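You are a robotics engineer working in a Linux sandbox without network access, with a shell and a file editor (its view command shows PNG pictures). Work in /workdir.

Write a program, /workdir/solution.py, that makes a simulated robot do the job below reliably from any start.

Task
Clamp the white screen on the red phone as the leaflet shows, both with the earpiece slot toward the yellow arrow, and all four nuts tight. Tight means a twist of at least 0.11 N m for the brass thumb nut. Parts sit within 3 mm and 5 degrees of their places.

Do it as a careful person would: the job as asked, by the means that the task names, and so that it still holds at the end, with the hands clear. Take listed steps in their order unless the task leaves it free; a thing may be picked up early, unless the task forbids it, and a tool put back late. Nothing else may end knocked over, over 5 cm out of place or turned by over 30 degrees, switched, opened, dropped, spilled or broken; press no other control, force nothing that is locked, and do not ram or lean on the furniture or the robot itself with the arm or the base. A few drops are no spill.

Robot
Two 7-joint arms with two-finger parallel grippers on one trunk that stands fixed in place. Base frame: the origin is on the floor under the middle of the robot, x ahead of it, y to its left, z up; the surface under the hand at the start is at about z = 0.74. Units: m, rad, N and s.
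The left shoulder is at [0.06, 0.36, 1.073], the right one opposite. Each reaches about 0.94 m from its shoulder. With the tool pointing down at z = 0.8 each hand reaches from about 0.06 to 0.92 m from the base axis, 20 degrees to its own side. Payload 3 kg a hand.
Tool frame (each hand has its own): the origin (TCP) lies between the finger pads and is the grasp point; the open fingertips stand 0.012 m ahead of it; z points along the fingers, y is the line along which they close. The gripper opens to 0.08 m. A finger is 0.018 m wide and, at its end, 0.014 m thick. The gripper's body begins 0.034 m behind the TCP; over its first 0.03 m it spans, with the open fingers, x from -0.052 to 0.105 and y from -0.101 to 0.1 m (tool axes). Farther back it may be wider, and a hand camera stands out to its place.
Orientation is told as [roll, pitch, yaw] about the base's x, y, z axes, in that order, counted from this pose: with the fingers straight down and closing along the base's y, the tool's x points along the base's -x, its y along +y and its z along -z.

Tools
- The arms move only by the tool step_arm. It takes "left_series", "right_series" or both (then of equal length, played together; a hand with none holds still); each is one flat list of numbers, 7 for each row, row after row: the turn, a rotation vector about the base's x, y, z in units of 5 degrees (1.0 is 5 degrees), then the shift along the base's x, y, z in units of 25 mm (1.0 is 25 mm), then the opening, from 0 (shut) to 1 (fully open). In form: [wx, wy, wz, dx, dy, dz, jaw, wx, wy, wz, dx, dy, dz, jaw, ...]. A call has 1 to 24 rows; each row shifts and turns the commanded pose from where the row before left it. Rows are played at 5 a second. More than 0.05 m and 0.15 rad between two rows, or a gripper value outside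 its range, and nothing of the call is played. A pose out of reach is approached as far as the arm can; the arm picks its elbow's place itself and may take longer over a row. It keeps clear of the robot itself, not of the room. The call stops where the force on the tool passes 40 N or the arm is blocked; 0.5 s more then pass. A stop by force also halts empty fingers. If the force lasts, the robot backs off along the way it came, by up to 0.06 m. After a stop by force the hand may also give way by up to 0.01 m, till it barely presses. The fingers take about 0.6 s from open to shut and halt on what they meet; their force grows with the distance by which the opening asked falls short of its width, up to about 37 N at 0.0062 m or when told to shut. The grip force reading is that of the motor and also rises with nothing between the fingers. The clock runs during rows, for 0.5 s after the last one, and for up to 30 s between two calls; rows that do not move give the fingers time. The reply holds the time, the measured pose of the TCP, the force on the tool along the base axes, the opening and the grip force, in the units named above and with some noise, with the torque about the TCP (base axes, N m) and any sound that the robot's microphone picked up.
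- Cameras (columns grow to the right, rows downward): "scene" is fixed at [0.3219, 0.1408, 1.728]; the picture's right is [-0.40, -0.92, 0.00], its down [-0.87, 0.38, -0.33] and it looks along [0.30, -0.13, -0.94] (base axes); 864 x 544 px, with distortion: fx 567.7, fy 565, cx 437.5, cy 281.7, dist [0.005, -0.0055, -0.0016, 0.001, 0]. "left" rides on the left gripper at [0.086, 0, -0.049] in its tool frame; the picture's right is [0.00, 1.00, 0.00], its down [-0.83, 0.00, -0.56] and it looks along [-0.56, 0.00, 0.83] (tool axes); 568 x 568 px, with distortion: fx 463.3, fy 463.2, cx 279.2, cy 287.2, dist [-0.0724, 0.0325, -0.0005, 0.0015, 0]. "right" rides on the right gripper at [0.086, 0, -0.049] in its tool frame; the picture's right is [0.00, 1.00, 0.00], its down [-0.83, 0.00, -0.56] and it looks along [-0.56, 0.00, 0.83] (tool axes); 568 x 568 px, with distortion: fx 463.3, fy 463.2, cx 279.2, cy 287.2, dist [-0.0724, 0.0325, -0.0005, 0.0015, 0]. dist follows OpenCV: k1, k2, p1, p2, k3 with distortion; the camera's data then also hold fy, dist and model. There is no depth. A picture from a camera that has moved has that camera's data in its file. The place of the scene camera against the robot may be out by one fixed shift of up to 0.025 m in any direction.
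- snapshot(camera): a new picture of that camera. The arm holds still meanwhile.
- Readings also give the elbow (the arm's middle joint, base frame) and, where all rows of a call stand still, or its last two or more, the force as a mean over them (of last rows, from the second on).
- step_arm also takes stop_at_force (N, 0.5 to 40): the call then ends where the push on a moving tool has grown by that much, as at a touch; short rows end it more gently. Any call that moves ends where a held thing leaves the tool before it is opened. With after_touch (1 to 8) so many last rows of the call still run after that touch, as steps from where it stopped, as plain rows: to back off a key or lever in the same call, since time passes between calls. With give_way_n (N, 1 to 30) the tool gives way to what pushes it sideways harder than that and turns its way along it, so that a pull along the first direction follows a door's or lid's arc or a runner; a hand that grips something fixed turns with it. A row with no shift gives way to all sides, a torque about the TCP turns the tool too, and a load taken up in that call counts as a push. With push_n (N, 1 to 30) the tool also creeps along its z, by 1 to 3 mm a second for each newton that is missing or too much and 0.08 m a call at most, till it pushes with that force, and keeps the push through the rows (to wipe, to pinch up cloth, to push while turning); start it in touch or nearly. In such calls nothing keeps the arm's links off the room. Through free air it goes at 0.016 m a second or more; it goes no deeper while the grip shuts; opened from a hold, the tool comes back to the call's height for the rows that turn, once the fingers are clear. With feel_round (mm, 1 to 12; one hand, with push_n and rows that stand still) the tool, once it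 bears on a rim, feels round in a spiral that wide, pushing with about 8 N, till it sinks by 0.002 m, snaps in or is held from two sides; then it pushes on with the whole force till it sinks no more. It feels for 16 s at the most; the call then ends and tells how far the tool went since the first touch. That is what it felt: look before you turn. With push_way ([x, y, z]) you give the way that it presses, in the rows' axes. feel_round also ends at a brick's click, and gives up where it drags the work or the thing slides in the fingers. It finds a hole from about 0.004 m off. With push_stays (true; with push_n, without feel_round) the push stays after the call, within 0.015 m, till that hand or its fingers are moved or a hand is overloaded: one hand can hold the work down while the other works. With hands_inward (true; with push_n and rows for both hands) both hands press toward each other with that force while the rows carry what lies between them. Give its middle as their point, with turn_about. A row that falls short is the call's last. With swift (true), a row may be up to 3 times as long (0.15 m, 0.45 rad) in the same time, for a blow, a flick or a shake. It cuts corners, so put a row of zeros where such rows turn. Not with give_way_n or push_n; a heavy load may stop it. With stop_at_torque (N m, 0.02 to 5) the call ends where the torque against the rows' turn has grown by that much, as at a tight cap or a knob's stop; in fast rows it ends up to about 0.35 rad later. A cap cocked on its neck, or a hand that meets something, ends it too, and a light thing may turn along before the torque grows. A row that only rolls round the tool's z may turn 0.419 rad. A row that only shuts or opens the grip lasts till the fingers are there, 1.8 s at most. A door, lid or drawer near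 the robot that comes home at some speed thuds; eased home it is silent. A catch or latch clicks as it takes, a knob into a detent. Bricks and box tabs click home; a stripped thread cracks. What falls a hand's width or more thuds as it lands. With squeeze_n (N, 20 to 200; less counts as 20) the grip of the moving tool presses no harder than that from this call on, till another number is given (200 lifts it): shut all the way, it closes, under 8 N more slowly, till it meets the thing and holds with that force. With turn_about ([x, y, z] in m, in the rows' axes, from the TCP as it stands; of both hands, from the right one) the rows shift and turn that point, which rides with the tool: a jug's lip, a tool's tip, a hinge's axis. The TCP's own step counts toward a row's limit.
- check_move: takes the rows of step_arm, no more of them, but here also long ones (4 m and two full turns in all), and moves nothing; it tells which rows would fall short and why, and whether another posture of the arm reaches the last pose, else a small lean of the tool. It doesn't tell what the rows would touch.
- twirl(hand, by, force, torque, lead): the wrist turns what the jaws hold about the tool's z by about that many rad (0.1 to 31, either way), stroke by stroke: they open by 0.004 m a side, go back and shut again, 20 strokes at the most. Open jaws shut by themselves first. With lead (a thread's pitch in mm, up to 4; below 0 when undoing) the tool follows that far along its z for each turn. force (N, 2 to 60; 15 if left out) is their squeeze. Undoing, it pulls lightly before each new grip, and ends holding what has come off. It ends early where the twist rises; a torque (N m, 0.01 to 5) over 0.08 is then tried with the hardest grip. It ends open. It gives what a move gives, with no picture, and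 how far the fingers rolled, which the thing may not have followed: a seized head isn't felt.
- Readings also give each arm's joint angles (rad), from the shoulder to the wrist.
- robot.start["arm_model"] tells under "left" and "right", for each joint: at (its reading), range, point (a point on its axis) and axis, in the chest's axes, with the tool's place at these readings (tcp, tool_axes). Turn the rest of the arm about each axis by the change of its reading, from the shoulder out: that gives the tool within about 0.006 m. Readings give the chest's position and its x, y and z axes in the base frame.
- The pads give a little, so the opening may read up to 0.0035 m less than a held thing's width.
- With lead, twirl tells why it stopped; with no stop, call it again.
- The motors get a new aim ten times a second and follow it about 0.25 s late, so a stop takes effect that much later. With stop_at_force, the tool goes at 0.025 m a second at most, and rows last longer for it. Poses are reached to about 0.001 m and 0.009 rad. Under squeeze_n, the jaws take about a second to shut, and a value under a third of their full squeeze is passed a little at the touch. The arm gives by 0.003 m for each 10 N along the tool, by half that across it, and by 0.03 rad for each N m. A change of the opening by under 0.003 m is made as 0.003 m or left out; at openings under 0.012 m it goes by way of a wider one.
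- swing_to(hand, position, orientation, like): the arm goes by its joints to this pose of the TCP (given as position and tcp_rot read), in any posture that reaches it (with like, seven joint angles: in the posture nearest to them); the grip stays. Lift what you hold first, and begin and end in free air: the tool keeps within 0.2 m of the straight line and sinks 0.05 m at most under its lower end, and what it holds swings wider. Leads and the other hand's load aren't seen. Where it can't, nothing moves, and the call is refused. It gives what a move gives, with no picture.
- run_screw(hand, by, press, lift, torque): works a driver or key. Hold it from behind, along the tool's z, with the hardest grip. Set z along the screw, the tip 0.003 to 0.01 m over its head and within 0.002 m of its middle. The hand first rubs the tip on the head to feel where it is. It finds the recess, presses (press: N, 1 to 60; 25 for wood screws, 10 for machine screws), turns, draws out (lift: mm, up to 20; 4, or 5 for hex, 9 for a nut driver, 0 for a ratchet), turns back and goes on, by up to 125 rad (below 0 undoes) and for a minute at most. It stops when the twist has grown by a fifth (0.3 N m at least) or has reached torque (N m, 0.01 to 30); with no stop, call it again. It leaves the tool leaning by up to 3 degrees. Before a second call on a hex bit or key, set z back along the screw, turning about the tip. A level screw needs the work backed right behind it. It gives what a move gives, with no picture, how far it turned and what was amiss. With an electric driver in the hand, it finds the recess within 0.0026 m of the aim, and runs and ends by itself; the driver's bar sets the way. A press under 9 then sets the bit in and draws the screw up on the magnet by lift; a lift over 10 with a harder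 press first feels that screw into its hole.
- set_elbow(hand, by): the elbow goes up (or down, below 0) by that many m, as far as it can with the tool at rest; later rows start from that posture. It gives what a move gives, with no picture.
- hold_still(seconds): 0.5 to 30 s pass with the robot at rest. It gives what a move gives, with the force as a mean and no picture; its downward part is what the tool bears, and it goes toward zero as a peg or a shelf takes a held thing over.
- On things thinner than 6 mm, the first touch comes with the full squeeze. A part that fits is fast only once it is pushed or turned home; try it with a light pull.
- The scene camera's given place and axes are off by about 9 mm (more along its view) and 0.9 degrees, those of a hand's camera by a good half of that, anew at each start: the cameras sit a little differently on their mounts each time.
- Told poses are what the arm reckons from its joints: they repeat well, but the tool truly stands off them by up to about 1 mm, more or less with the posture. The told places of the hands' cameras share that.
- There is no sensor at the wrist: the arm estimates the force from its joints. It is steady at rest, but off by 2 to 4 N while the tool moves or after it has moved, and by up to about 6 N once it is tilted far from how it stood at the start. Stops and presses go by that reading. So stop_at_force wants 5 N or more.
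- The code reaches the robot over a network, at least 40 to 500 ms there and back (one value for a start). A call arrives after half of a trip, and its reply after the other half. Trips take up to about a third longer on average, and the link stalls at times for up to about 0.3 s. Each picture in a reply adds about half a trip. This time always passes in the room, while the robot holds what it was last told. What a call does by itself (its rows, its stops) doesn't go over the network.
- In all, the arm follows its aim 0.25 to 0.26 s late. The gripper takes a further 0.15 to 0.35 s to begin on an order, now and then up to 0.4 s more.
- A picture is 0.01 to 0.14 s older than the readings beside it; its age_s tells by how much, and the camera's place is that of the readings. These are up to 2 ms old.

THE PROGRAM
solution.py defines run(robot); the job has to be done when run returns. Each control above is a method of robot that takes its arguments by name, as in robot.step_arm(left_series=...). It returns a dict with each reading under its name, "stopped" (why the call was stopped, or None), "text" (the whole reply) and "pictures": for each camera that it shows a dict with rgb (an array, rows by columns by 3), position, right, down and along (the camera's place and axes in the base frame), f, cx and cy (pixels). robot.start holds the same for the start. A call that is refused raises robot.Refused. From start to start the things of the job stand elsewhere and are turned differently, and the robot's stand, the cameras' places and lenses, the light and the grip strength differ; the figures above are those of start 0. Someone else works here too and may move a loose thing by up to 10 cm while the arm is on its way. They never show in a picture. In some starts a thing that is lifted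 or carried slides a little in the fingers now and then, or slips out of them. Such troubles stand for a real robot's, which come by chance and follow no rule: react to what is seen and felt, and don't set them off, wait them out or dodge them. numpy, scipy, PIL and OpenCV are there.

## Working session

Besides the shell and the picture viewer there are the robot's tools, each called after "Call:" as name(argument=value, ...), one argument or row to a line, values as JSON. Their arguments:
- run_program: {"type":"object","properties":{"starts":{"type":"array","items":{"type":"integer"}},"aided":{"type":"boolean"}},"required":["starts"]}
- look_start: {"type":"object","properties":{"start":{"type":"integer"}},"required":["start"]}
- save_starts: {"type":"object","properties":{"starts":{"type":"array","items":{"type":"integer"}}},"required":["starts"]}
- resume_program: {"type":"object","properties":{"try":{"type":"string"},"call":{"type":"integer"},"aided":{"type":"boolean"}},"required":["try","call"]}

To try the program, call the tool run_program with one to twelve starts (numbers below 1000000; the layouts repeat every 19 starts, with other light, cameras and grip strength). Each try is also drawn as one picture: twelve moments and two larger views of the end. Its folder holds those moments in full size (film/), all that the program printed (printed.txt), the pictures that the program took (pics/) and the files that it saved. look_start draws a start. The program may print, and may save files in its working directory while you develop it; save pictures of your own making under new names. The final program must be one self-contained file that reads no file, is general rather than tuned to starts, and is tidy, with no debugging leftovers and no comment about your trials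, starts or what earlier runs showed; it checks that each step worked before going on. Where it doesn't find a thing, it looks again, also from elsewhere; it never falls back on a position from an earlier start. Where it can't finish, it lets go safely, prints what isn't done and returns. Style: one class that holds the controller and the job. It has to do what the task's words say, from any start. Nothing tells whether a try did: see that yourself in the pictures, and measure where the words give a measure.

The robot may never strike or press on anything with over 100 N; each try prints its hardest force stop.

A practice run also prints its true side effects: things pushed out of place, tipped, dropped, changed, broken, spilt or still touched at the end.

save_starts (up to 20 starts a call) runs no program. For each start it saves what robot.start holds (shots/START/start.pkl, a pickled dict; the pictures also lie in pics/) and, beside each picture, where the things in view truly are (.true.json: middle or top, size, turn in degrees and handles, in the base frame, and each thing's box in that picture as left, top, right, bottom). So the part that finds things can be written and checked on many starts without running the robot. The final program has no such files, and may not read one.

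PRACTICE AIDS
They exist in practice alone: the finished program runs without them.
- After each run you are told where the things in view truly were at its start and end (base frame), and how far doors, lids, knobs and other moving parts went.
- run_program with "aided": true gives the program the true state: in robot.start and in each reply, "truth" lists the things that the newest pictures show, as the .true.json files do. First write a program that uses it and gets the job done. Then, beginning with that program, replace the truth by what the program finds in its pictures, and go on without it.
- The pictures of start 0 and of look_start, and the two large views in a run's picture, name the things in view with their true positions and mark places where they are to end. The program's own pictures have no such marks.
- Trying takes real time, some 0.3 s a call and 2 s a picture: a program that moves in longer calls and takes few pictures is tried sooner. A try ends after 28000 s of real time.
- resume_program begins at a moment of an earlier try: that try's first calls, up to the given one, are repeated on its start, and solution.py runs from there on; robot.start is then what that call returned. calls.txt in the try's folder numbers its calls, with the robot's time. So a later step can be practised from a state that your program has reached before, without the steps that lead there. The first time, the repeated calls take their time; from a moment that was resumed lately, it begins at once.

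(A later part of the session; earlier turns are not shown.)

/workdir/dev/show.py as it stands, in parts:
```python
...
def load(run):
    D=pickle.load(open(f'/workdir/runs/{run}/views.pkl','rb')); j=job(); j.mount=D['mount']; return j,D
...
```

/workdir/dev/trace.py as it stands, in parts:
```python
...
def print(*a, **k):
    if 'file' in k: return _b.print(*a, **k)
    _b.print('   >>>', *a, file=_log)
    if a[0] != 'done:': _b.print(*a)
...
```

```bash
cd /workdir; cut -c1-230 runs/014_start2/trace.txt | tail -62; echo; cut -c1-260 runs/014_start8/trace.txt | tail -16
```

```text
   >>> done: fitting the green pad
   97.3  install ======== phone 0
  103.7    locate -> phone [205.3, -109.5, 12.0] yaw0.0  sup 0.72 pics [16, 17]
  103.7    carry_out phone left cost 0.28 take [205.3, -109.5, 21.0] yaw-180.0  gap 0.072 skew 0.00 goal [0.0, 0.0, 23.0] yaw0.0  seat 0
  108.3        fit pick phone moved [0.  0.1 0.1] [ 0.   0.1 -0. ] sup 0.73 pic 18
  111.8        lower -> 0.5 left tool [206.3, -108.2, 21.5] yaw179.9  gap 0.071 F[1.5, -1.0, 0.1] 
  115.5        set_gap -> 0.000: gap 0.0578 force 18.1
  116.4      pick -> left tool [205.0, -109.3, 32.9] yaw179.9  gap 0.0578 F[1.0, -0.9, -0.6]  hold [-0.1, 0.0, 9.0] yaw179.9 
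  119.2        fit check_hold phone moved [ 0.6  0.5 -0.2] [ 0.   0.4 -0.1] sup 0.65 pic 19
  119.2      check_hold -> [-0.7, 0.0, 9.2] yaw179.9 
  125.1      lower -> 0.8 left tool [-0.2, 0.1, 32.9] yaw179.9  gap 0.0578 F[1.8, -0.3, 1.9] TOUCH
  125.1      let_go [0.6, 0.1, 23.8] yaw-0.1 
  126.5        set_gap -> 0.069: gap 0.0689 force 0.1
  129.0      fit seated phone moved [-0.5  0.3  0.1] [0.  0.1 0.1] sup 0.73 pic 20
  129.0    seated -> True phone
   >>> done: fitting the phone
  129.0  install ======== screen 0
  135.2    locate -> screen [-205.4, -110.3, 10.3] yaw180.0  sup 0.83 pics [21, 22]
  135.2    carry_out screen left cost 1.42 take [-205.4, -110.3, 20.8] yaw-0.0 z[0.17, -0.0, -0.99] gap 0.069 skew 0.00 goal [0.0, 0.0, 28.5] yaw0.0  seat 0
  142.6        fit pick screen moved [0.  0.2 0.3] [ 0.  0. -0.] sup 0.79 pic 23
  147.0        lower -> -0.8 left tool [-205.5, -110.5, 20.0] yaw0.2 z[0.17, 0.0, -0.99] gap 0.0689 F[0.7, -0.7, 0.6] 
  149.9        set_gap -> 0.000: gap 0.0538 force 18.2
  150.7      pick -> left tool [-205.3, -110.6, 32.6] yaw-0.3 z[0.17, 0.0, -0.99] gap 0.0538 F[1.1, -0.5, -0.1]  hold [-1.9, -0.0, 11.6] yaw179.8 z[0.17, -0.0, -0.99]
  158.0        fit check_hold screen moved [-1.2  0.6  0.8] [ 0.   0.1 -0. ] sup 0.71 pic 24
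  158.0      check_hold -> [-0.6, -0.0, 11.0] yaw179.8 z[0.17, -0.0, -0.99]
  163.9      lower -> 2.9 left tool [1.6, -0.5, 42.3] yaw179.9 z[-0.17, 0.0, -0.99] gap 0.0538 F[1.7, -0.3, 1.4] TOUCH
  164.7        fit check_hold screen moved [-0.   0.6 -0. ] [ 0.   0.1 -0. ] sup 0.74 pic 25
  164.7      check_hold -> [-0.6, -0.0, 11.0] yaw179.8 z[0.16, -0.0, -0.99]
  170.3      lower -> 3.1 left tool [1.5, 0.9, 42.5] yaw179.7 z[-0.16, -0.0, -0.99] gap 0.0538 F[0.9, -0.5, 1.6] TOUCH
  171.1        fit check_hold screen moved [0.  0.6 0. ] [ 0.  0. -0.] sup 0.74 pic 26
  171.1      check_hold -> [-0.6, -0.0, 11.0] yaw179.8 z[0.16, -0.0, -0.99]
  175.6      lower -> 3.0 left tool [1.4, -0.6, 42.4] yaw179.7 z[-0.16, -0.0, -0.99] gap 0.0538 F[1.8, -0.2, 1.1] TOUCH
  176.5        fit check_hold screen moved [ 0.   0.6 -0. ] [ 0. -0. -0.] sup 0.75 pic 27
  176.5      check_hold -> [-0.6, -0.0, 11.0] yaw179.8 z[0.16, -0.0, -0.99]
  184.4      lower -> 2.8 left tool [1.2, -0.5, 42.2] yaw179.8 z[-0.17, 0.0, -0.99] gap 0.0538 F[1.7, 0.2, 2.6] TOUCH
  185.2        fit check_hold screen moved [-0.   0.6 -0. ] [ 0.   0.  -0.1] sup 0.74 pic 28
  185.2      check_hold -> [-0.6, -0.0, 11.0] yaw179.8 z[0.16, -0.0, -0.99]
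  192.1      lower -> 2.8 left tool [1.5, 1.6, 42.2] yaw179.7 z[-0.16, -0.0, -0.99] gap 0.0538 F[1.9, -0.2, 0.7] TOUCH
  193.1        fit check_hold screen moved [0.  0.6 0. ] [ 0.  -0.  -0.1] sup 0.74 pic 29
  193.1      check_hold -> [-0.6, -0.0, 11.0] yaw179.8 z[0.16, -0.0, -0.99]
  201.0      lower -> 3.0 left tool [2.1, -1.5, 42.4] yaw179.7 z[-0.17, -0.0, -0.99] gap 0.0538 F[0.0, 0.0, 0.8] TOUCH
  201.8        fit check_hold screen moved [-0.   0.6 -0. ] [ 0.   0.  -0.1] sup 0.74 pic 30
  201.8      check_hold -> [-0.6, -0.0, 11.0] yaw179.8 z[0.16, -0.0, -0.99]
  209.6      lower -> 3.0 left tool [0.9, 1.1, 42.4] yaw179.8 z[-0.16, 0.01, -0.99] gap 0.0538 F[1.3, -0.4, 1.2] TOUCH
  210.4        fit check_hold screen moved [0.  0.6 0. ] [ 0.  -0.  -0.1] sup 0.74 pic 31
  210.4      check_hold -> [-0.6, -0.0, 11.0] yaw179.8 z[0.16, -0.0, -0.99]
  218.3      lower -> 2.9 left tool [1.5, -0.4, 42.3] yaw179.7 z[-0.16, -0.0, -0.99] gap 0.0538 F[1.4, -0.5, 1.9] TOUCH
  219.2        fit check_hold screen moved [ 0.   0.6 -0. ] [ 0.  -0.  -0.1] sup 0.75 pic 32
  219.2      check_hold -> [-0.6, -0.0, 11.0] yaw179.8 z[0.16, -0.0, -0.99]
  219.2    carry_out RAISED RuntimeError('the screen does not go into its seat') left tool [0.7, -0.7, 59.6] yaw179.7 z[-0.17, -0.01, -0.99] gap 0.0538 F[1.1, -0.3, -0.5] 
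   >>> the screen does not go into its seat
  219.2    recover left tool [0.7, -0.7, 59.6] yaw179.7 z[-0.17, -0.01, -0.99] gap 0.0538 F[1.1, -0.3, -0.5] 
  223.1        fit check_hold screen moved [0.8 0.6 0. ] [ 0.  -0.8 -0.1] sup 0.63 pic 33
  223.1      check_hold -> [-1.4, -0.0, 10.9] yaw179.8 z[0.18, -0.0, -0.98]
  226.6      lower -> 2.8 left tool [-124.2, -230.4, 9.2] yaw-179.8 z[-0.18, -0.0, -0.98] gap 0.0538 F[1.5, 0.3, 1.0] TOUCH
  226.6      let_go [-124.7, -230.4, -1.7] yaw0.4 
  228.0        set_gap -> 0.065: gap 0.0648 force 0.1
  235.5    locate -> screen [-126.0, -230.2, -4.3] yaw-179.7  sup 0.67 pics [34, 35]
  235.5    make_room screen
  235.5    make_room RAISED LookupError("the hands can't get at the screen") left tool [-129.4, -238.3, 108.5] yaw-120.1 z[-0.05, -0.09, -0.99] gap 0.0797 F[1.9, -1.1, 2.2] 
  235.5  install RAISED LookupError("the hands can't get at the screen") left tool [-129.4, -238.3, 108.5] yaw-120.1 z[-0.05, -0.09, -0.99] gap 0.0797 F[1.9, -1.1, 2.2] 
   >>> stopped, since the hands can't get at the screen; not done: fitting the screen, fitting the orange pad, fitting the plate, fitting the bar no. 1, fitting the bar no. 2, fitting the nut no. 1, fitting the nut no. 2, fitting 

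  144.3    locate -> screen [-205.0, -109.8, 9.5] yaw-0.0  sup 0.83 pics [21, 22]
  144.3    carry_out screen left cost 0.28 take [-205.0, -109.8, 19.5] yaw180.0  gap 0.069 skew 0.00 goal [0.0, 0.0, 28.5] yaw0.0  seat 0
  150.4        fit pick screen moved [-0.1 -0.2  0.2] [ 0.  -0.1  0. ] sup 0.81 pic 23
  154.2        lower -> 1.0 left tool [-204.7, -110.1, 20.5] yaw-179.8  gap 0.0688 F[0.7, -2.2, -0.6] 
  157.3        set_gap -> 0.000: gap 0.0537 force 17.4
  158.2      pick -> left tool [-205.3, -110.7, 30.6] yaw179.8  gap 0.0537 F[1.1, -0.4, -0.6]  hold [0.1, 0.0, 9.8] yaw-179.7 
  160.2      PLAY {} stopped in row 6 (left hand): the held thing left the tool; the commanded pose is now the measured one left tool [-114.1, -62.5, 89.7] yaw-179.7  gap 0.0338 F[1.4, -0.2, 0.2] the held thing left the tool
  160.2    carry_out RAISED RuntimeError('the left arm stopped: stopped in row 6 (left hand): the held thing left the tool; the commanded pose is now the measured one') left tool [-114.1, -62.5, 89.7] yaw-179.7  gap 0.0338 F[1.4, -0.2, 0.2] the held thing left
   >>> the left arm stopped: stopped in row 6 (left hand): the held thing left the tool; the commanded pose is now the measured one
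  160.2    recover left tool [-114.1, -62.5, 89.7] yaw-179.7  gap 0.0338 F[1.4, -0.2, 0.2] the held thing left the tool
  162.9      check_hold RAISED RuntimeError('the screen slipped out') left tool [-74.8, -110.0, 50.8] yaw-179.7  gap 0.0 F[1.2, 0.3, 0.3] 
  162.9    recover RAISED RuntimeError('the screen slipped out') left tool [-74.8, -110.0, 50.8] yaw-179.7  gap 0.0 F[1.2, 0.3, 0.3] 
  162.9  install RAISED RuntimeError('the screen slipped out') left tool [-74.8, -110.0, 50.8] yaw-179.7  gap 0.0 F[1.2, 0.3, 0.3] 
   >>> stopped, since the screen slipped out; not done: fitting the screen, fitting the orange pad, fitting the plate, fitting the bar no. 1, fitting the bar no. 2, fitting the nut no. 1, fitting the nut no. 2, fitting the nut no. 3, fitting the nut no. 4, tig
  162.9  recover left tool [-74.8, -110.0, 50.8] yaw-179.7  gap 0.0 F[1.2, 0.3, 0.3] 
  164.8    set_gap -> 0.011: gap 0.0109 force 0.1
```

```bash
cd /workdir; grep -n "calibrate" runs/01[234]*/trace.txt | cut -c1-150; python3 - <<'E'
import json,glob
for f in sorted(glob.glob('shots/*/pics/*scene*.true.json'))[:40]:
    d=json.load(open(f))
    t=d if isinstance(d,list) else d.get('things',d)
    for x in t:
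        if 'clamp' in str(x.get('name','')) or 'press' in str(x.get('name','')):
            print(f.split('/')[1],{k:v for k,v in x.items() if k in('name','middle','top','turn')}); break
E
```

```text
runs/012_start0/trace.txt:1:   29.5    calibrate -> right [670.0, 0.4, 745.5] yaw-89.7 z[0.0, 0.0, 1.0] lens [-6.   4.3 -0.6]
runs/012_start0/trace.txt:2:   60.8    calibrate -> left [668.7, -0.2, 746.6] yaw90.1 z[0.0, 0.0, 1.0] lens [-0.4 -4.1 14.5]
runs/013_start0/trace.txt:1:   29.6    calibrate -> right [670.0, 0.4, 745.6] yaw-89.8 z[0.0, 0.0, 1.0] lens [-5.6  4.4 -0.7]
runs/013_start0/trace.txt:2:   60.5    calibrate -> left [668.8, -0.0, 746.4] yaw-89.8 z[0.0, 0.0, 1.0] lens [-0.7 -4.4 14.6]
runs/014_start1/trace.txt:1:   28.4    calibrate -> right [770.2, 151.2, 748.8] yaw-90.3  lens [-3.9  1.4 -1.1]
runs/014_start1/trace.txt:2:   55.1    calibrate -> left [767.8, 150.0, 760.7] yaw-90.5  lens [-1.6 12.2 -8.4]
runs/014_start13/trace.txt:1:   26.3    calibrate -> right [669.0, 51.5, 745.9] yaw-90.0  lens [-1.3  1.3  4.4]
runs/014_start13/trace.txt:2:   51.6    calibrate -> left [668.8, 48.8, 746.7] yaw-90.2  lens [ 2.2 -3.8 -5.3]
runs/014_start18/trace.txt:1:   34.0    calibrate -> right [768.8, 99.1, 746.7] yaw-90.3  lens [ 3.  -1.2  1.5]
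runs/014_start18/trace.txt:2:   63.7    calibrate -> left [768.4, 100.4, 745.5] yaw-90.0  lens [2.3 4.5 0.8]
runs/014_start2/trace.txt:1:   26.4    calibrate -> right [668.2, 49.7, 745.8] yaw-89.7  lens [ 1.2 -2.6  7.7]
runs/014_start2/trace.txt:2:   52.3    calibrate -> left [669.7, 50.6, 745.0] yaw-90.1  lens [-1.8 -2.9 -3.5]
runs/014_start4/trace.txt:1:   28.1    calibrate -> right [669.7, 0.8, 745.9] yaw-89.7  lens [1.1 0.5 4.8]
runs/014_start4/trace.txt:2:   56.3    calibrate -> left [669.4, -0.3, 745.9] yaw-90.2  lens [ 1.9  3.4 -0.9]
runs/014_start8/trace.txt:1:   27.0    calibrate -> right [669.8, -49.3, 745.5] yaw-89.4  lens [ 3.5  2.7 -2. ]
runs/014_start8/trace.txt:2:   55.0    calibrate -> left [668.7, -50.7, 745.5] yaw-90.0  lens [ 4.7  2.4 -0.6]
0 {'name': 'aluminium pressure plate'}
1 {'name': 'aluminium pressure plate'}
10 {'name': 'aluminium pressure plate'}
1001 {'name': 'aluminium pressure plate'}
1002 {'name': 'aluminium pressure plate'}
11 {'name': 'aluminium pressure plate'}
12 {'name': 'aluminium pressure plate'}
13 {'name': 'aluminium pressure plate'}
14 {'name': 'aluminium pressure plate'}
15 {'name': 'aluminium pressure plate'}
16 {'name': 'aluminium pressure plate'}
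17 {'name': 'aluminium pressure plate'}
18 {'name': 'aluminium pressure plate'}
19 {'name': 'aluminium pressure plate'}
2 {'name': 'aluminium pressure plate'}
20 {'name': 'aluminium pressure plate'}
21 {'name': 'aluminium pressure plate'}
22 {'name': 'aluminium pressure plate'}
3 {'name': 'aluminium pressure plate'}
37 {'name': 'aluminium pressure plate'}
39 {'name': 'aluminium pressure plate'}
4 {'name': 'aluminium pressure plate'}
5 {'name': 'aluminium pressure plate'}
6 {'name': 'aluminium pressure plate'}
7 {'name': 'aluminium pressure plate'}
8 {'name': 'aluminium pressure plate'}
9 {'name': 'aluminium pressure plate'}
```

```bash
cd /workdir; grep -n "" runs/014_start13/trace.txt | sed -n '100,375p' | grep -v "set_gap\|fit pick\|fit seated" | cut -c1-210 | sed 's/  */ /g' | awk 'NR<=130'
```

```text
100: 240.3 lower -> -1.1 left tool [25.2, -229.4, 5.9] yaw179.0 gap 0.0717 F[0.5, 0.4, 4.9] 
102: 246.9 pick -> left tool [24.5, -230.5, 18.9] yaw179.5 gap 0.0577 F[1.9, 0.5, -1.4] hold [0.4, -0.0, 9.0] yaw-0.0 
103: 249.8 fit check_hold plate moved [0.6 0.5 0. ] [ 0. -0.1 0. ] sup 0.63 pic 39
104: 249.8 check_hold -> [1.0, -0.0, 9.0] yaw-0.0 
105: 256.3 lower -> -0.7 left tool [1.0, 0.5, 47.3] yaw179.8 gap 0.0577 F[0.9, 1.1, 1.1] 
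106: 256.3 let_go [-0.1, 0.5, 38.3] yaw179.8 
109: 260.0 seated -> True plate
110: >>> done: fitting the plate
111: 260.0 install ======== bar 0
112: 268.7 locate -> bar [284.7, -179.1, 1.8] yaw179.9 z[0.0, 1.0, -0.03] sup 0.73 pics [41, 42]
113: 268.7 carry_out bar right cost 9.28 take [266.7, -179.1, 17.3] yaw-0.1 z[0.17, -0.0, -0.99] gap 0.024 skew 0.03 goal [125.0, -90.0, 20.2] yaw90.0 z[-0.85, 0.0, 0.52] seat None
115: 288.5 lower -> -0.6 right tool [268.2, -181.4, 17.5] yaw0.0 z[0.17, -0.0, -0.99] gap 0.0241 F[-0.3, -1.0, 1.8] 
117: 294.6 pick -> right tool [268.8, -181.1, 29.8] yaw-0.2 z[0.17, 0.0, -0.99] gap 0.0081 F[-0.3, -0.8, -0.7] hold [15.0, 0.0, 18.3] yaw-179.8 z[-0.0, 1.0, -0.0]
118: 299.6 fit check_hold bar moved [3.3 0.9 0.5] [-0.1 -0. -0.5] sup 0.57 pic 44
119: 299.6 check_hold -> [11.6, 0.0, 18.6] yaw-179.8 z[-0.0, 1.0, -0.0]
120: 302.7 lower -> -1.0 right tool [134.1, -74.6, 32.9] yaw-83.7 z[-0.51, -0.19, -0.84] gap 0.0081 F[0.0, 2.7, -0.7] 
121: 302.7 let_go [125.8, -89.5, 19.2] yaw90.4 z[-0.85, -0.01, 0.53]
123: 315.2 locate -> bar [165.8, 54.2, 4.4] yaw-177.4 z[-0.01, -0.02, 1.0] sup 0.70 pics [45, 46]
124: 315.2 carry_out bar right cost 0.31 take [165.8, 54.2, 16.0] yaw2.6 gap 0.030 skew 0.00 goal [-36.0, 0.0, 47.5] yaw90.0 seat 0
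126: 324.7 lower -> 0.3 right tool [165.7, 54.4, 16.3] yaw2.2 gap 0.0302 F[-1.2, -0.1, 1.8] 
128: 330.8 pick -> right tool [164.8, 53.4, 27.4] yaw2.7 gap 0.0148 F[-1.9, -1.9, 0.3] hold [0.8, 0.0, 11.2] yaw-180.0 
129: 334.8 fit check_hold bar moved [ 1. 0.6 -0.3] [-0. -0.8 -0.1] sup 0.66 pic 48
130: 334.8 check_hold -> [-0.2, 0.0, 11.6] yaw-180.0 
131: 343.0 lower -> -0.8 right tool [-36.1, 0.2, 58.2] yaw-90.1 gap 0.0148 F[-1.9, -1.1, 1.4] 
132: 343.0 let_go [-36.2, 0.2, 46.7] yaw89.9 
135: 346.6 seated -> True bar
136: >>> done: fitting the bar no. 1
137: 346.6 install ======== bar 1
138: 355.0 locate -> bar [120.4, -90.2, 8.0] yaw91.5 z[1.0, 0.03, -0.03] sup 0.65 pics [50, 51]
139: 355.0 carry_out bar right cost 6.81 take [120.4, -90.2, 21.9] yaw91.5 gap 0.024 skew 0.03 goal [75.0, -210.0, 14.2] yaw0.0 z[0.0, 0.85, 0.52] seat None
141: 370.9 lower -> -0.4 right tool [120.5, -92.5, 21.4] yaw91.6 gap 0.0232 F[-2.1, -1.2, 0.0] 
143: 377.1 pick -> right tool [121.0, -91.6, 33.9] yaw91.0 gap 0.0083 F[-2.3, -0.8, -0.2] hold [-0.3, 0.0, 13.8] yaw-0.1 z[-0.0, -1.0, 0.0]
144: 381.7 fit check_hold bar moved [-1.3 1.2 -0.7] [ 0. 0.2 -0.3] sup 0.64 pic 53
145: 381.7 check_hold -> [-1.6, 0.0, 15.1] yaw-0.1 z[-0.0, -1.0, 0.0]
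146: 384.6 lower -> -0.6 right tool [76.1, -217.3, 26.4] yaw-0.2 z[0.01, 0.53, -0.85] gap 0.0083 F[0.2, -0.3, -1.1] 
147: 384.6 let_go [74.6, -209.3, 13.6] yaw0.1 z[-0.0, 0.85, 0.52]
149: 395.7 locate -> bar [75.1, -204.6, 1.7] yaw177.2 z[0.05, 1.0, 0.04] sup 0.74 pics [54, 55]
150: 395.7 carry_out bar right cost 6.54 take [75.1, -204.6, 15.7] yaw-2.8 gap 0.024 skew 0.04 goal [75.0, -210.0, 11.2] yaw180.0 z[0.0, 0.85, 0.52] seat None
152: 405.8 lower -> 0.3 right tool [73.6, -205.2, 15.9] yaw-2.9 gap 0.0239 F[-0.9, 0.9, -0.1] 
154: 412.1 pick -> right tool [75.0, -204.1, 27.5] yaw-2.4 gap 0.0083 F[-0.8, 0.2, -1.6] hold [0.3, 0.0, 13.7] yaw179.8 z[-0.0, -1.0, 0.0]
155: 414.3 fit check_hold bar moved [ 1.1 -0.9 -0.8] [ 0. -0.2 0.9] sup 0.63 pic 57
156: 414.3 check_hold -> [-0.8, 0.0, 14.6] yaw179.8 z[-0.0, -1.0, -0.0]
157: 417.2 lower -> 0.0 right tool [76.4, -217.5, 23.6] yaw-0.5 z[0.0, 0.52, -0.85] gap 0.0083 F[-1.0, 1.8, -0.4] 
158: 417.2 let_go [75.6, -209.8, 11.2] yaw179.6 z[0.01, 0.85, 0.52]
160: 427.4 locate -> bar [76.5, -204.7, 2.0] yaw178.8 z[0.02, 1.0, 0.04] sup 0.74 pics [58, 59]
161: 427.4 carry_out bar right cost 6.56 take [76.5, -204.7, 16.0] yaw-1.2 gap 0.024 skew 0.04 goal [75.0, -210.0, 11.2] yaw180.0 z[0.0, 0.85, 0.52] seat None
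163: 438.9 lower -> -0.3 right tool [76.3, -204.1, 15.7] yaw-1.0 gap 0.0239 F[0.1, -0.3, 0.5] 
165: 442.1 pick -> right tool [76.2, -205.8, 27.9] yaw-1.0 gap 0.0083 F[-1.0, 0.0, -0.2] hold [0.3, 0.0, 14.0] yaw179.9 z[-0.0, -1.0, 0.0]
166: 444.3 fit check_hold bar moved [ 1.2 -1.4 -0.6] [-0. -0.1 1.2] sup 0.65 pic 61
167: 444.3 check_hold -> [-0.8, 0.0, 15.5] yaw179.9 z[-0.0, -1.0, -0.0]
168: 447.2 lower -> -0.2 right tool [76.5, -217.9, 24.1] yaw-0.1 z[0.01, 0.53, -0.85] gap 0.0083 F[0.3, 1.0, -1.7] 
169: 447.2 let_go [75.8, -209.7, 11.0] yaw-180.0 z[-0.0, 0.85, 0.53]
171: 457.0 locate -> bar [77.3, -203.6, 1.8] yaw179.6 z[0.01, 1.0, 0.04] sup 0.73 pics [62, 63]
172: 457.0 carry_out bar right cost 6.54 take [77.3, -203.6, 15.8] yaw-0.4 gap 0.024 skew 0.04 goal [75.0, -210.0, 11.2] yaw180.0 z[0.0, 0.85, 0.52] seat None
174: 468.5 lower -> 0.3 right tool [76.2, -203.5, 16.1] yaw-0.5 gap 0.0237 F[-1.4, -0.9, 1.0] 
176: 474.6 pick -> right tool [77.8, -205.3, 27.2] yaw-0.3 gap 0.0083 F[-2.0, 0.8, 0.6] hold [0.5, -0.0, 13.4] yaw-179.9 z[0.0, -1.0, 0.0]
177: 476.8 fit check_hold bar moved [ 1.2 -1.5 -0.6] [-0. -0.1 0.8] sup 0.66 pic 65
178: 476.8 check_hold -> [-0.7, -0.0, 14.9] yaw-179.9 z[0.0, -1.0, 0.0]
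179: 479.7 lower -> 0.2 right tool [76.0, -217.5, 24.0] yaw-0.1 z[-0.0, 0.52, -0.85] gap 0.0083 F[1.1, 0.6, -3.0] 
180: 479.7 let_go [75.3, -209.7, 11.3] yaw179.9 z[0.0, 0.85, 0.52]
182: 489.6 locate -> bar [77.2, -204.8, 1.7] yaw178.8 z[0.02, 1.0, 0.03] sup 0.73 pics [66, 67]
183: 489.6 carry_out bar right cost 6.54 take [77.2, -204.8, 15.5] yaw-1.2 gap 0.024 skew 0.03 goal [75.0, -210.0, 11.2] yaw180.0 z[0.0, 0.85, 0.52] seat None
185: 501.5 lower -> 0.3 right tool [76.9, -204.8, 15.8] yaw-1.1 gap 0.0237 F[-1.7, -0.8, 0.3] 
187: 503.7 pick -> right tool [77.3, -204.9, 27.7] yaw-1.1 gap 0.0083 F[-0.6, -0.4, 0.1] hold [0.2, 0.0, 14.2] yaw180.0 z[-0.0, -1.0, 0.0]
188: 505.9 fit check_hold bar moved [ 1. -1.6 -0.6] [-0. -0. 1.] sup 0.66 pic 69
189: 505.9 check_hold -> [-0.8, 0.0, 15.7] yaw180.0 z[-0.0, -1.0, 0.0]
190: 508.8 lower -> -0.2 right tool [75.6, -218.3, 24.3] yaw0.0 z[0.0, 0.52, -0.85] gap 0.0081 F[-0.4, 2.7, -2.3] 
191: 508.8 let_go [74.9, -210.0, 10.9] yaw-179.9 z[-0.0, 0.85, 0.52]
193: 518.9 locate -> bar [76.7, -204.1, 2.1] yaw179.7 z[0.0, 1.0, 0.05] sup 0.72 pics [70, 71]
194: 518.9 carry_out bar right cost 6.56 take [76.7, -204.1, 16.4] yaw-0.3 gap 0.024 skew 0.05 goal [75.0, -210.0, 11.2] yaw180.0 z[0.0, 0.85, 0.52] seat None
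196: 530.0 lower -> -0.5 right tool [76.3, -203.9, 15.8] yaw0.0 gap 0.0242 F[-1.3, -0.5, 0.4] 
198: 536.1 pick -> right tool [77.1, -204.4, 27.8] yaw0.5 gap 0.0083 F[-1.5, 0.9, 0.2] hold [0.1, -0.0, 13.9] yaw-179.7 z[0.01, -1.0, -0.0]
199: 538.3 fit check_hold bar moved [ 1.5 -1.1 -0.4] [-0. 0.1 1.7] sup 0.65 pic 73
200: 538.3 check_hold -> [-1.4, -0.0, 15.0] yaw-179.7 z[0.01, -1.0, -0.0]
201: 541.4 lower -> -0.8 right tool [76.1, -217.9, 23.2] yaw0.0 z[0.01, 0.52, -0.85] gap 0.0083 F[-0.3, -0.1, -1.0] 
202: 541.4 let_go [74.9, -210.0, 10.4] yaw-179.8 z[0.0, 0.85, 0.52]
204: 551.3 locate -> bar [75.3, -203.8, 1.6] yaw179.4 z[0.01, 1.0, 0.04] sup 0.74 pics [74, 75]
205: 551.3 carry_out bar right cost 6.54 take [75.3, -203.8, 15.5] yaw-0.6 gap 0.024 skew 0.04 goal [75.0, -210.0, 11.2] yaw180.0 z[0.0, 0.85, 0.52] seat None
207: 562.1 lower -> -0.4 right tool [74.5, -204.2, 15.1] yaw-0.5 gap 0.0232 F[-1.2, -0.3, 0.0] 
209: 568.2 pick -> right tool [74.8, -204.6, 27.0] yaw-0.5 gap 0.0083 F[-1.2, 1.0, 0.2] hold [0.3, -0.0, 13.7] yaw-180.0 z[0.0, -1.0, -0.0]
210: 570.4 fit check_hold bar moved [ 1.3 -1.2 -0.6] [-0. -0.1 0.7] sup 0.66 pic 77
211: 570.4 check_hold -> [-1.1, -0.0, 14.9] yaw-180.0 z[0.0, -1.0, -0.0]
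212: 573.5 lower -> 0.2 right tool [75.9, -217.4, 24.0] yaw0.5 z[-0.0, 0.53, -0.85] gap 0.0083 F[-0.5, 1.3, -1.5] 
213: 573.5 let_go [74.8, -209.5, 11.4] yaw-179.7 z[-0.01, 0.85, 0.53]
215: 583.3 locate -> bar [76.5, -205.1, 1.7] yaw179.8 z[0.0, 1.0, 0.03] sup 0.71 pics [78, 79]
216: 583.3 carry_out bar right cost 6.57 take [76.5, -205.1, 15.6] yaw-0.2 gap 0.024 skew 0.03 goal [75.0, -210.0, 11.2] yaw180.0 z[0.0, 0.85, 0.52] seat None
218: 595.1 lower -> 0.1 right tool [76.9, -205.0, 15.7] yaw0.1 gap 0.0239 F[0.3, 0.7, 1.7] 
220: 601.3 pick -> right tool [76.1, -205.3, 27.2] yaw0.1 gap 0.0083 F[-0.8, -0.8, -2.0] hold [0.1, 0.0, 13.7] yaw-180.0 z[0.0, -1.0, -0.0]
221: 603.5 fit check_hold bar moved [ 1. -1.1 -0.5] [-0. -0. 0.9] sup 0.65 pic 81
222: 603.5 check_hold -> [-0.9, 0.0, 14.8] yaw-180.0 z[0.0, -1.0, -0.0]
223: 606.5 lower -> 0.0 right tool [76.2, -218.0, 23.8] yaw0.0 z[-0.0, 0.52, -0.85] gap 0.0083 F[0.0, 1.0, -1.2] 
224: 606.5 let_go [75.3, -210.2, 11.2] yaw-179.9 z[0.0, 0.85, 0.53]
226: 616.3 locate -> bar [77.8, -205.2, 1.7] yaw179.8 z[0.0, 1.0, 0.04] sup 0.72 pics [82, 83]
227: 616.3 carry_out bar right cost 6.56 take [77.8, -205.2, 15.9] yaw-0.2 gap 0.024 skew 0.04 goal [75.0, -210.0, 11.2] yaw180.0 z[0.0, 0.85, 0.52] seat None
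229: 628.1 lower -> 0.4 right tool [78.1, -204.9, 16.2] yaw-0.2 gap 0.0241 F[-0.4, 1.2, 0.7] 
231: 634.4 pick -> right tool [77.7, -205.8, 27.5] yaw0.1 gap 0.0083 F[-0.9, -0.8, -1.2] hold [0.1, 0.0, 13.7] yaw-179.8 z[0.0, -1.0, -0.0]
232: 636.6 fit check_hold bar moved [ 1.2 -1.3 -0.5] [-0. -0. 1.3] sup 0.66 pic 85
233: 636.6 check_hold -> [-1.2, 0.0, 15.1] yaw-179.8 z[0.0, -1.0, -0.0]
234: 639.5 lower -> 0.2 right tool [75.4, -217.7, 24.2] yaw0.1 z[0.0, 0.52, -0.86] gap 0.0083 F[-2.3, -0.3, -1.6] 
235: 639.5 let_go [74.3, -209.9, 11.3] yaw-179.9 z[-0.0, 0.85, 0.52]
237: 649.4 locate -> bar [75.5, -197.0, -1.8] yaw179.2 sup 0.71 pics [86, 87]
238: 649.4 carry_out bar right cost 0.52 take [75.5, -197.0, 12.5] yaw-0.8 gap 0.030 skew 0.00 goal [36.0, 0.0, 47.5] yaw90.0 seat 1
240: 660.6 lower -> -0.3 right tool [75.0, -198.0, 12.2] yaw-0.7 gap 0.03 F[0.1, 0.4, 0.1] TOUCH
242: 665.2 pick -> right tool [74.8, -197.6, 24.5] yaw-0.7 gap 0.0148 F[-0.9, -1.3, -1.0] hold [-0.1, 0.0, 13.9] yaw179.9 
243: 669.0 fit check_hold bar moved [ 0.8 0.6 -0.9] [-0. -0.3 -0.1] sup 0.68 pic 89
244: 669.0 check_hold -> [-0.9, 0.0, 14.8] yaw179.9 
245: 674.3 lower -> 1.3 right tool [36.8, 0.2, 63.6] yaw-90.2 gap 0.0148 F[-0.7, 0.2, 0.6] TOUCH
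246: 674.3 let_go [36.8, 1.0, 48.8] yaw90.0 
249: 677.7 seated -> True bar
250: >>> done: fitting the bar no. 2
251: 677.7 install ======== nut 0
252: 687.5 locate -> nut [287.0, 100.3, 7.6] yaw91.4 z[-0.02, -0.02, 1.0] sup 0.64 pics [91, 92]
253: 687.5 carry_out nut right cost -0.29 take [287.0, 100.3, 16.5] yaw-32.7 gap 0.038 skew 0.00 goal [-36.0, -42.0, 57.5] yaw180.0 seat 0
255: 694.1 lower -> -0.3 right tool [286.9, 100.5, 16.2] yaw-32.7 gap 0.0379 F[-1.9, -0.1, -0.6] 
257: 698.3 pick -> right tool [287.0, 99.9, 27.5] yaw-32.7 gap 0.0228 F[-0.9, 0.7, -0.2] hold [-0.1, 0.0, 8.8] yaw105.0 
258: 701.9 fit check_hold nut moved [0.4 0.4 0.5] [0.6 0.3 0. ] sup 0.62 pic 94
259: 701.9 check_hold -> [0.2, 0.0, 8.4] yaw105.0 
260: 704.5 lower -> 4.8 right tool [-36.6, -41.6, 77.6] yaw-75.1 gap 0.0227 F[0.5, 0.6, -0.6] TOUCH
261: 708.3 PLAY {'push_n': 6, 'feel_round': 3} stopped in row 3 (right hand): it sank and bears again, or is held from two sides; the commanded pose is now the measured one right tool [-34.6, -42.0, 72.1]
262: 725.9 twirl -> (3, 0.06) (3.002, False) strokes 3 j7 0.986 right tool [-34.3, -42.1, 71.6] yaw-127.2 gap 0.0342 F[-1.1, -0.8, -1.2] 
263: 798.7 twirl -> (22, 0.06) (16.581, False) strokes 6 j7 2.051 right tool [-35.3, -42.8, 68.5] yaw-178.2 gap 0.037 F[-0.2, -0.5, 0.8] 
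264: 865.4 twirl -> (22, 0.06) (12.409, False) strokes 7 j7 1.909 right tool [-35.6, -42.9, 66.3] yaw-168.0 gap 0.035 F[-1.2, -1.6, -0.5] 
265: 903.3 twirl -> (12, 0.06) (5.009, True) strokes 4 j7 0.145 right tool [-35.7, -42.2, 64.8] yaw-55.8 gap 0.035 F[0.1, 0.6, -0.6] TWIST
267: 904.1 seated -> True nut
268: >>> done: fitting the nut no. 1
269: 904.1 install ======== nut 1
270: 912.9 locate -> nut [-97.3, -218.7, 1.3] yaw90.9 z[-0.02, 0.02, 1.0] sup 0.65 pics [96, 97]
271: 912.9 carry_out nut right cost -0.27 take [-97.3, -218.7, 10.5] yaw2.9 gap 0.038 skew 0.00 goal [36.0, 42.0, 57.5] yaw60.0 seat 1
273: 919.5 lower -> 0.6 right tool [-96.8, -218.5, 11.1] yaw2.9 gap 0.0372 F[-2.5, 0.0, 1.0] 
275: 925.7 pick -> right tool [-97.1, -219.0, 22.3] yaw2.9 gap 0.0217 F[-0.6, -1.1, 1.0] hold [-0.3, -0.0, 8.8] yaw-135.0 
```

```bash
cd /workdir; grep "twirl\|>>>\|PLAY" runs/014_start13/trace.txt | sed -n '9,200p' | cut -c1-190 | sed 's/  */ /g; s/F\[.*\]//; s/right tool//; s/left tool/L/'; echo; grep "twirl\|>>>\|PLAY" runs/014_start4/trace.txt | sed -n '8,200p' | cut -c1-190 | sed 's/  */ /g; s/F\[.*\]//; s/right tool//; s/left tool/L/'
```

```text
 >>> done: fitting the bar no. 2
 708.3 PLAY {'push_n': 6, 'feel_round': 3} stopped in row 3 (right hand): it sank and bears again, or is held from two sides; the commanded pose is now the measured one  [-34
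 725.9 twirl -> (3, 0.06) (3.002, False) strokes 3 j7 0.986  [-34.3, -42.1, 71.6] yaw-127.2 gap 0.0342  
 798.7 twirl -> (22, 0.06) (16.581, False) strokes 6 j7 2.051  [-35.3, -42.8, 68.5] yaw-178.2 gap 0.037  
 865.4 twirl -> (22, 0.06) (12.409, False) strokes 7 j7 1.909  [-35.6, -42.9, 66.3] yaw-168.0 gap 0.035  
 903.3 twirl -> (12, 0.06) (5.009, True) strokes 4 j7 0.145  [-35.7, -42.2, 64.8] yaw-55.8 gap 0.035  TWIST
 >>> done: fitting the nut no. 1
 953.1 twirl -> (3, 0.06) (3.002, False) strokes 3 j7 1.122  [36.4, 41.1, 72.9] yaw-127.1 gap 0.0342  
 1022.8 twirl -> (22, 0.06) (16.406, False) strokes 6 j7 1.775  [36.9, 41.5, 69.2] yaw-167.7 gap 0.0371  
 1092.2 twirl -> (22, 0.06) (12.584, False) strokes 7 j7 1.784  [36.5, 41.4, 66.5] yaw-167.9 gap 0.037  
 1165.9 twirl -> (12, 0.06) (5.707, True) strokes 10 j7 -2.571  [36.5, 41.8, 64.8] yaw102.2 gap 0.035  TWIST
 >>> done: fitting the nut no. 2
 1215.3 twirl -> (3, 0.06) (3.002, False) strokes 2 j7 -2.328 L [35.4, -42.7, 73.0] yaw83.0 gap 0.0347  
 1286.0 twirl -> (22, 0.06) (16.755, False) strokes 6 j7 -3.321 L [35.6, -42.4, 71.3] yaw22.7 gap 0.0349  
 1351.8 twirl -> (22, 0.06) (12.584, False) strokes 7 j7 -3.321 L [35.1, -42.6, 70.4] yaw22.9 gap 0.0349  
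 1393.4 twirl -> (12, 0.06) (5.271, True) strokes 4 j7 -1.576 L [36.4, -43.1, 70.0] yaw133.4 gap 0.0349  TWIST
 >>> done: fitting the nut no. 3
 1430.3 PLAY {'push_n': 6, 'feel_round': 3} stopped in row 3 (left hand): it sank and bears again, or is held from two sides; the commanded pose is now the measured one L [-36.3
 1440.8 twirl -> (3, 0.06) (3.002, False) strokes 2 j7 -2.316 L [-36.9, 41.9, 72.5] yaw97.5 gap 0.0363  
 1513.2 twirl -> (22, 0.06) (16.755, False) strokes 6 j7 -3.299 L [-37.0, 41.3, 71.6] yaw37.2 gap 0.0372  
 1586.6 twirl -> (22, 0.06) (15.708, False) strokes 6 j7 -3.304 L [-37.0, 40.8, 72.8] yaw37.1 gap 0.0365  
 1613.1 twirl -> (12, 0.06) (1.728, True) strokes 3 j7 -2.072 L [-36.6, 41.0, 73.0] yaw113.7 gap 0.0346  TWIST
 >>> done: fitting the nut no. 4
 1633.9 twirl -> (8, 0.2) (0.803, True) strokes 2 j7 -2.255 L [-36.4, -41.3, 66.5] yaw95.4 gap 0.037  TWIST
 1656.6 twirl -> (8, 0.2) (0.681, True) strokes 2 j7 -2.297 L [35.4, 42.2, 66.4] yaw96.0 gap 0.0358  TWIST
 1674.0 twirl -> (8, 0.2) (0.384, True) strokes 2 j7 -2.662 L [35.6, -42.3, 66.8] yaw64.6 gap 0.0358  TWIST
 1694.4 twirl -> (8, 0.2) (0.785, True) strokes 2 j7 -2.29 L [-36.5, 41.9, 66.5] yaw100.3 gap 0.037  TWIST
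 1716.9 twirl -> (2, 0.15) (0.646, True) strokes 2 j7 -2.96 L [-36.0, -42.2, 66.6] yaw50.2 gap 0.0358  TWIST
 1741.0 twirl -> (2, 0.15) (0.855, True) strokes 2 j7 -2.316 L [35.5, 41.6, 66.9] yaw94.6 gap 0.0358  TWIST
 1763.2 twirl -> (2, 0.15) (0.384, True) strokes 2 j7 -2.716 L [35.7, -42.0, 67.5] yaw61.6 gap 0.037  TWIST
 1782.7 twirl -> (2, 0.15) (0.681, True) strokes 2 j7 -2.302 L [-36.9, 42.3, 66.4] yaw99.8 gap 0.0358  TWIST
 1846.7 twirl -> (8, 0.2) (5.044, True) strokes 8 j7 -1.232 L [-37.7, -41.3, 68.2] yaw135.1 gap 0.0351  TWIST
 1882.2 twirl -> (8, 0.2) (2.286, True) strokes 3 j7 -0.642 L [35.1, 41.5, 66.5] yaw-176.2 gap 0.0358  TWIST
 1907.0 twirl -> (8, 0.2) (0.681, True) strokes 2 j7 0.826 L [-36.5, 41.8, 67.4] yaw-81.6 gap 0.0358  TWIST
 1924.2 twirl -> (2, 0.15) (0.017, True) strokes 2 j7 0.771 L [-36.5, -42.1, 66.4] yaw-92.0 gap 0.0353  TWIST
 1942.9 twirl -> (2, 0.15) (0.035, True) strokes 2 j7 0.693 L [35.8, 42.2, 66.5] yaw-92.5 gap 0.0356  TWIST
 1961.2 twirl -> (2, 0.15) (0.367, True) strokes 2 j7 0.394 L [35.3, -42.6, 66.3] yaw-118.9 gap 0.037  TWIST
 1981.5 twirl -> (2, 0.15) (1.047, True) strokes 2 j7 0.054 L [-35.9, 42.0, 66.4] yaw-126.2 gap 0.0358  TWIST
 2001.9 twirl -> (8, 0.2) (0.681, True) strokes 2 j7 0.723 L [-36.4, 42.1, 66.9] yaw-82.2 gap 0.036  TWIST
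 2018.0 twirl -> (2, 0.15) (0.035, True) strokes 2 j7 0.667 L [-36.4, -42.4, 66.4] yaw-90.7 gap 0.0351  TWIST
 2036.8 twirl -> (2, 0.15) (0.646, True) strokes 2 j7 -0.037 L [36.0, 41.8, 66.3] yaw-132.7 gap 0.0349  TWIST
 2057.7 twirl -> (2, 0.15) (1.047, True) strokes 2 j7 0.262 L [35.8, -42.2, 66.4] yaw-120.2 gap 0.037  TWIST
 2080.5 twirl -> (2, 0.15) (0.646, True) strokes 2 j7 -0.04 L [-35.6, 42.2, 67.0] yaw-127.1 gap 0.0358  TWIST
 2117.9 twirl -> (8, 0.2) (4.625, True) strokes 4 j7 -0.84 L [35.8, 41.3, 67.2] yaw-177.6 gap 0.0349  TWIST
 2139.8 twirl -> (8, 0.2) (0.663, True) strokes 2 j7 0.85 L [35.2, -42.1, 66.6] yaw-75.5 gap 0.037  TWIST
 2163.2 twirl -> (8, 0.2) (0.681, True) strokes 2 j7 0.562 L [-36.5, 42.6, 66.7] yaw-82.7 gap 0.036  TWIST
 2179.6 twirl -> (2, 0.15) (0.035, True) strokes 2 j7 0.494 L [-36.5, -42.0, 66.8] yaw-91.1 gap 0.0351  TWIST
 2199.9 twirl -> (2, 0.15) (0.017, True) strokes 2 j7 0.531 L [35.8, 41.4, 66.8] yaw-90.4 gap 0.0349  TWIST
 2222.2 twirl -> (2, 0.15) (0.559, True) strokes 2 j7 0.571 L [35.3, -42.9, 66.3] yaw-92.4 gap 0.0364  TWIST
 2244.9 twirl -> (2, 0.15) (0.646, True) strokes 2 j7 -0.161 L [-35.9, 42.1, 66.2] yaw-128.5 gap 0.036  TWIST
 >>> stopped, since 1 of the nuts do not come tight; not done: tightening the nuts

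 >>> the bar does not go into its seat
 >>> done: fitting the bar no. 1
 >>> done: fitting the bar no. 2
 678.3 twirl -> (3, 0.06) (3.002, False) strokes 3 j7 1.155  [-35.3, -42.0, 72.5] yaw-126.7 gap 0.0367  
 747.9 twirl -> (22, 0.06) (16.581, False) strokes 6 j7 1.977  [-35.0, -42.6, 70.2] yaw-177.0 gap 0.0348  
 818.8 twirl -> (22, 0.06) (10.489, False) strokes 8 j7 0.096  [-35.7, -42.6, 68.9] yaw-56.0 gap 0.0348  
 866.9 twirl -> (12, 0.06) (7.365, True) strokes 7 j7 0.66  [-35.6, -42.7, 67.2] yaw-92.1 gap 0.0348  TWIST
 >>> done: fitting the nut no. 1
 903.5 PLAY {'push_n': 6, 'feel_round': 3} stopped in row 3 (right hand): it sank and bears again, or is held from two sides; the commanded pose is now the measured one  [36.
 921.3 twirl -> (3, 0.06) (3.002, False) strokes 3 j7 1.038  [36.5, 41.0, 73.3] yaw-126.9 gap 0.034  
 996.3 twirl -> (22, 0.06) (16.581, False) strokes 6 j7 1.868  [35.8, 41.0, 70.9] yaw-177.9 gap 0.036  
 1060.6 twirl -> (22, 0.06) (9.46, False) strokes 8 j7 1.866  [36.4, 41.0, 69.1] yaw-177.9 gap 0.0367  
 1112.2 twirl -> (12, 0.06) (7.697, True) strokes 5 j7 -0.038  [36.6, 41.1, 67.3] yaw-57.6 gap 0.0348  TWIST
 >>> done: fitting the nut no. 2
 1153.8 PLAY {'push_n': 6, 'feel_round': 3} stopped in row 3 (right hand): it sank and bears again, or is held from two sides; the commanded pose is now the measured one  [36.
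 1171.9 twirl -> (3, 0.06) (3.002, False) strokes 3 j7 1.344  [36.1, -43.3, 73.1] yaw-141.6 gap 0.035  
 1244.5 twirl -> (22, 0.06) (16.581, False) strokes 6 j7 2.077  [35.9, -43.2, 69.6] yaw168.0 gap 0.0367  
 1315.2 twirl -> (22, 0.06) (15.708, False) strokes 6 j7 2.068  [37.0, -43.8, 67.2] yaw167.0 gap 0.0348  
 1344.2 twirl -> (12, 0.06) (1.518, True) strokes 3 j7 0.22  [36.3, -42.9, 66.4] yaw-75.4 gap 0.0348  TWIST
 >>> done: fitting the nut no. 3
 1404.1 twirl -> (3, 0.06) (3.002, False) strokes 4 j7 -2.478 L [-36.0, 41.2, 72.8] yaw84.3 gap 0.0348  
 1471.5 twirl -> (22, 0.06) (9.215, False) strokes 8 j7 -0.37 L [-36.6, 40.4, 71.0] yaw-142.5 gap 0.0343  
 1533.8 twirl -> (22, 0.06) (15.882, False) strokes 6 j7 -3.431 L [-36.6, 40.6, 68.3] yaw27.5 gap 0.0367  
 1605.4 twirl -> (12, 0.06) (9.32, True) strokes 8 j7 -0.527 L [-36.3, 40.6, 65.4] yaw-151.0 gap 0.035  TWIST
 >>> done: fitting the nut no. 4
 1624.0 twirl -> (8, 0.2) (0.035, True) strokes 2 j7 0.326 L [-36.0, -42.0, 66.3] yaw-101.7 gap 0.0348  TWIST
 1645.2 twirl -> (8, 0.2) (0.803, True) strokes 2 j7 0.668 L [35.7, 41.9, 66.5] yaw-82.1 gap 0.0367  TWIST
 1662.2 twirl -> (8, 0.2) (0.192, True) strokes 2 j7 0.389 L [36.2, -41.9, 66.8] yaw-104.2 gap 0.0348  TWIST
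 1684.6 twirl -> (8, 0.2) (0.367, True) strokes 2 j7 0.117 L [-35.8, 41.9, 66.4] yaw-111.5 gap 0.0367  TWIST
 1701.2 twirl -> (2, 0.15) (0.209, True) strokes 2 j7 0.321 L [-35.8, -41.9, 66.9] yaw-103.0 gap 0.0357  TWIST
 1720.1 twirl -> (2, 0.15) (0.0, True) strokes 2 j7 0.546 L [35.8, 42.2, 67.0] yaw-90.2 gap 0.0355  TWIST
 1737.3 twirl -> (2, 0.15) (0.209, True) strokes 2 j7 0.386 L [36.3, -41.8, 66.8] yaw-105.0 gap 0.0367  TWIST
 1756.5 twirl -> (2, 0.15) (0.384, True) strokes 2 j7 0.115 L [-35.8, 42.2, 66.4] yaw-112.3 gap 0.0367  TWIST
 >>> done: tightening the nuts
```

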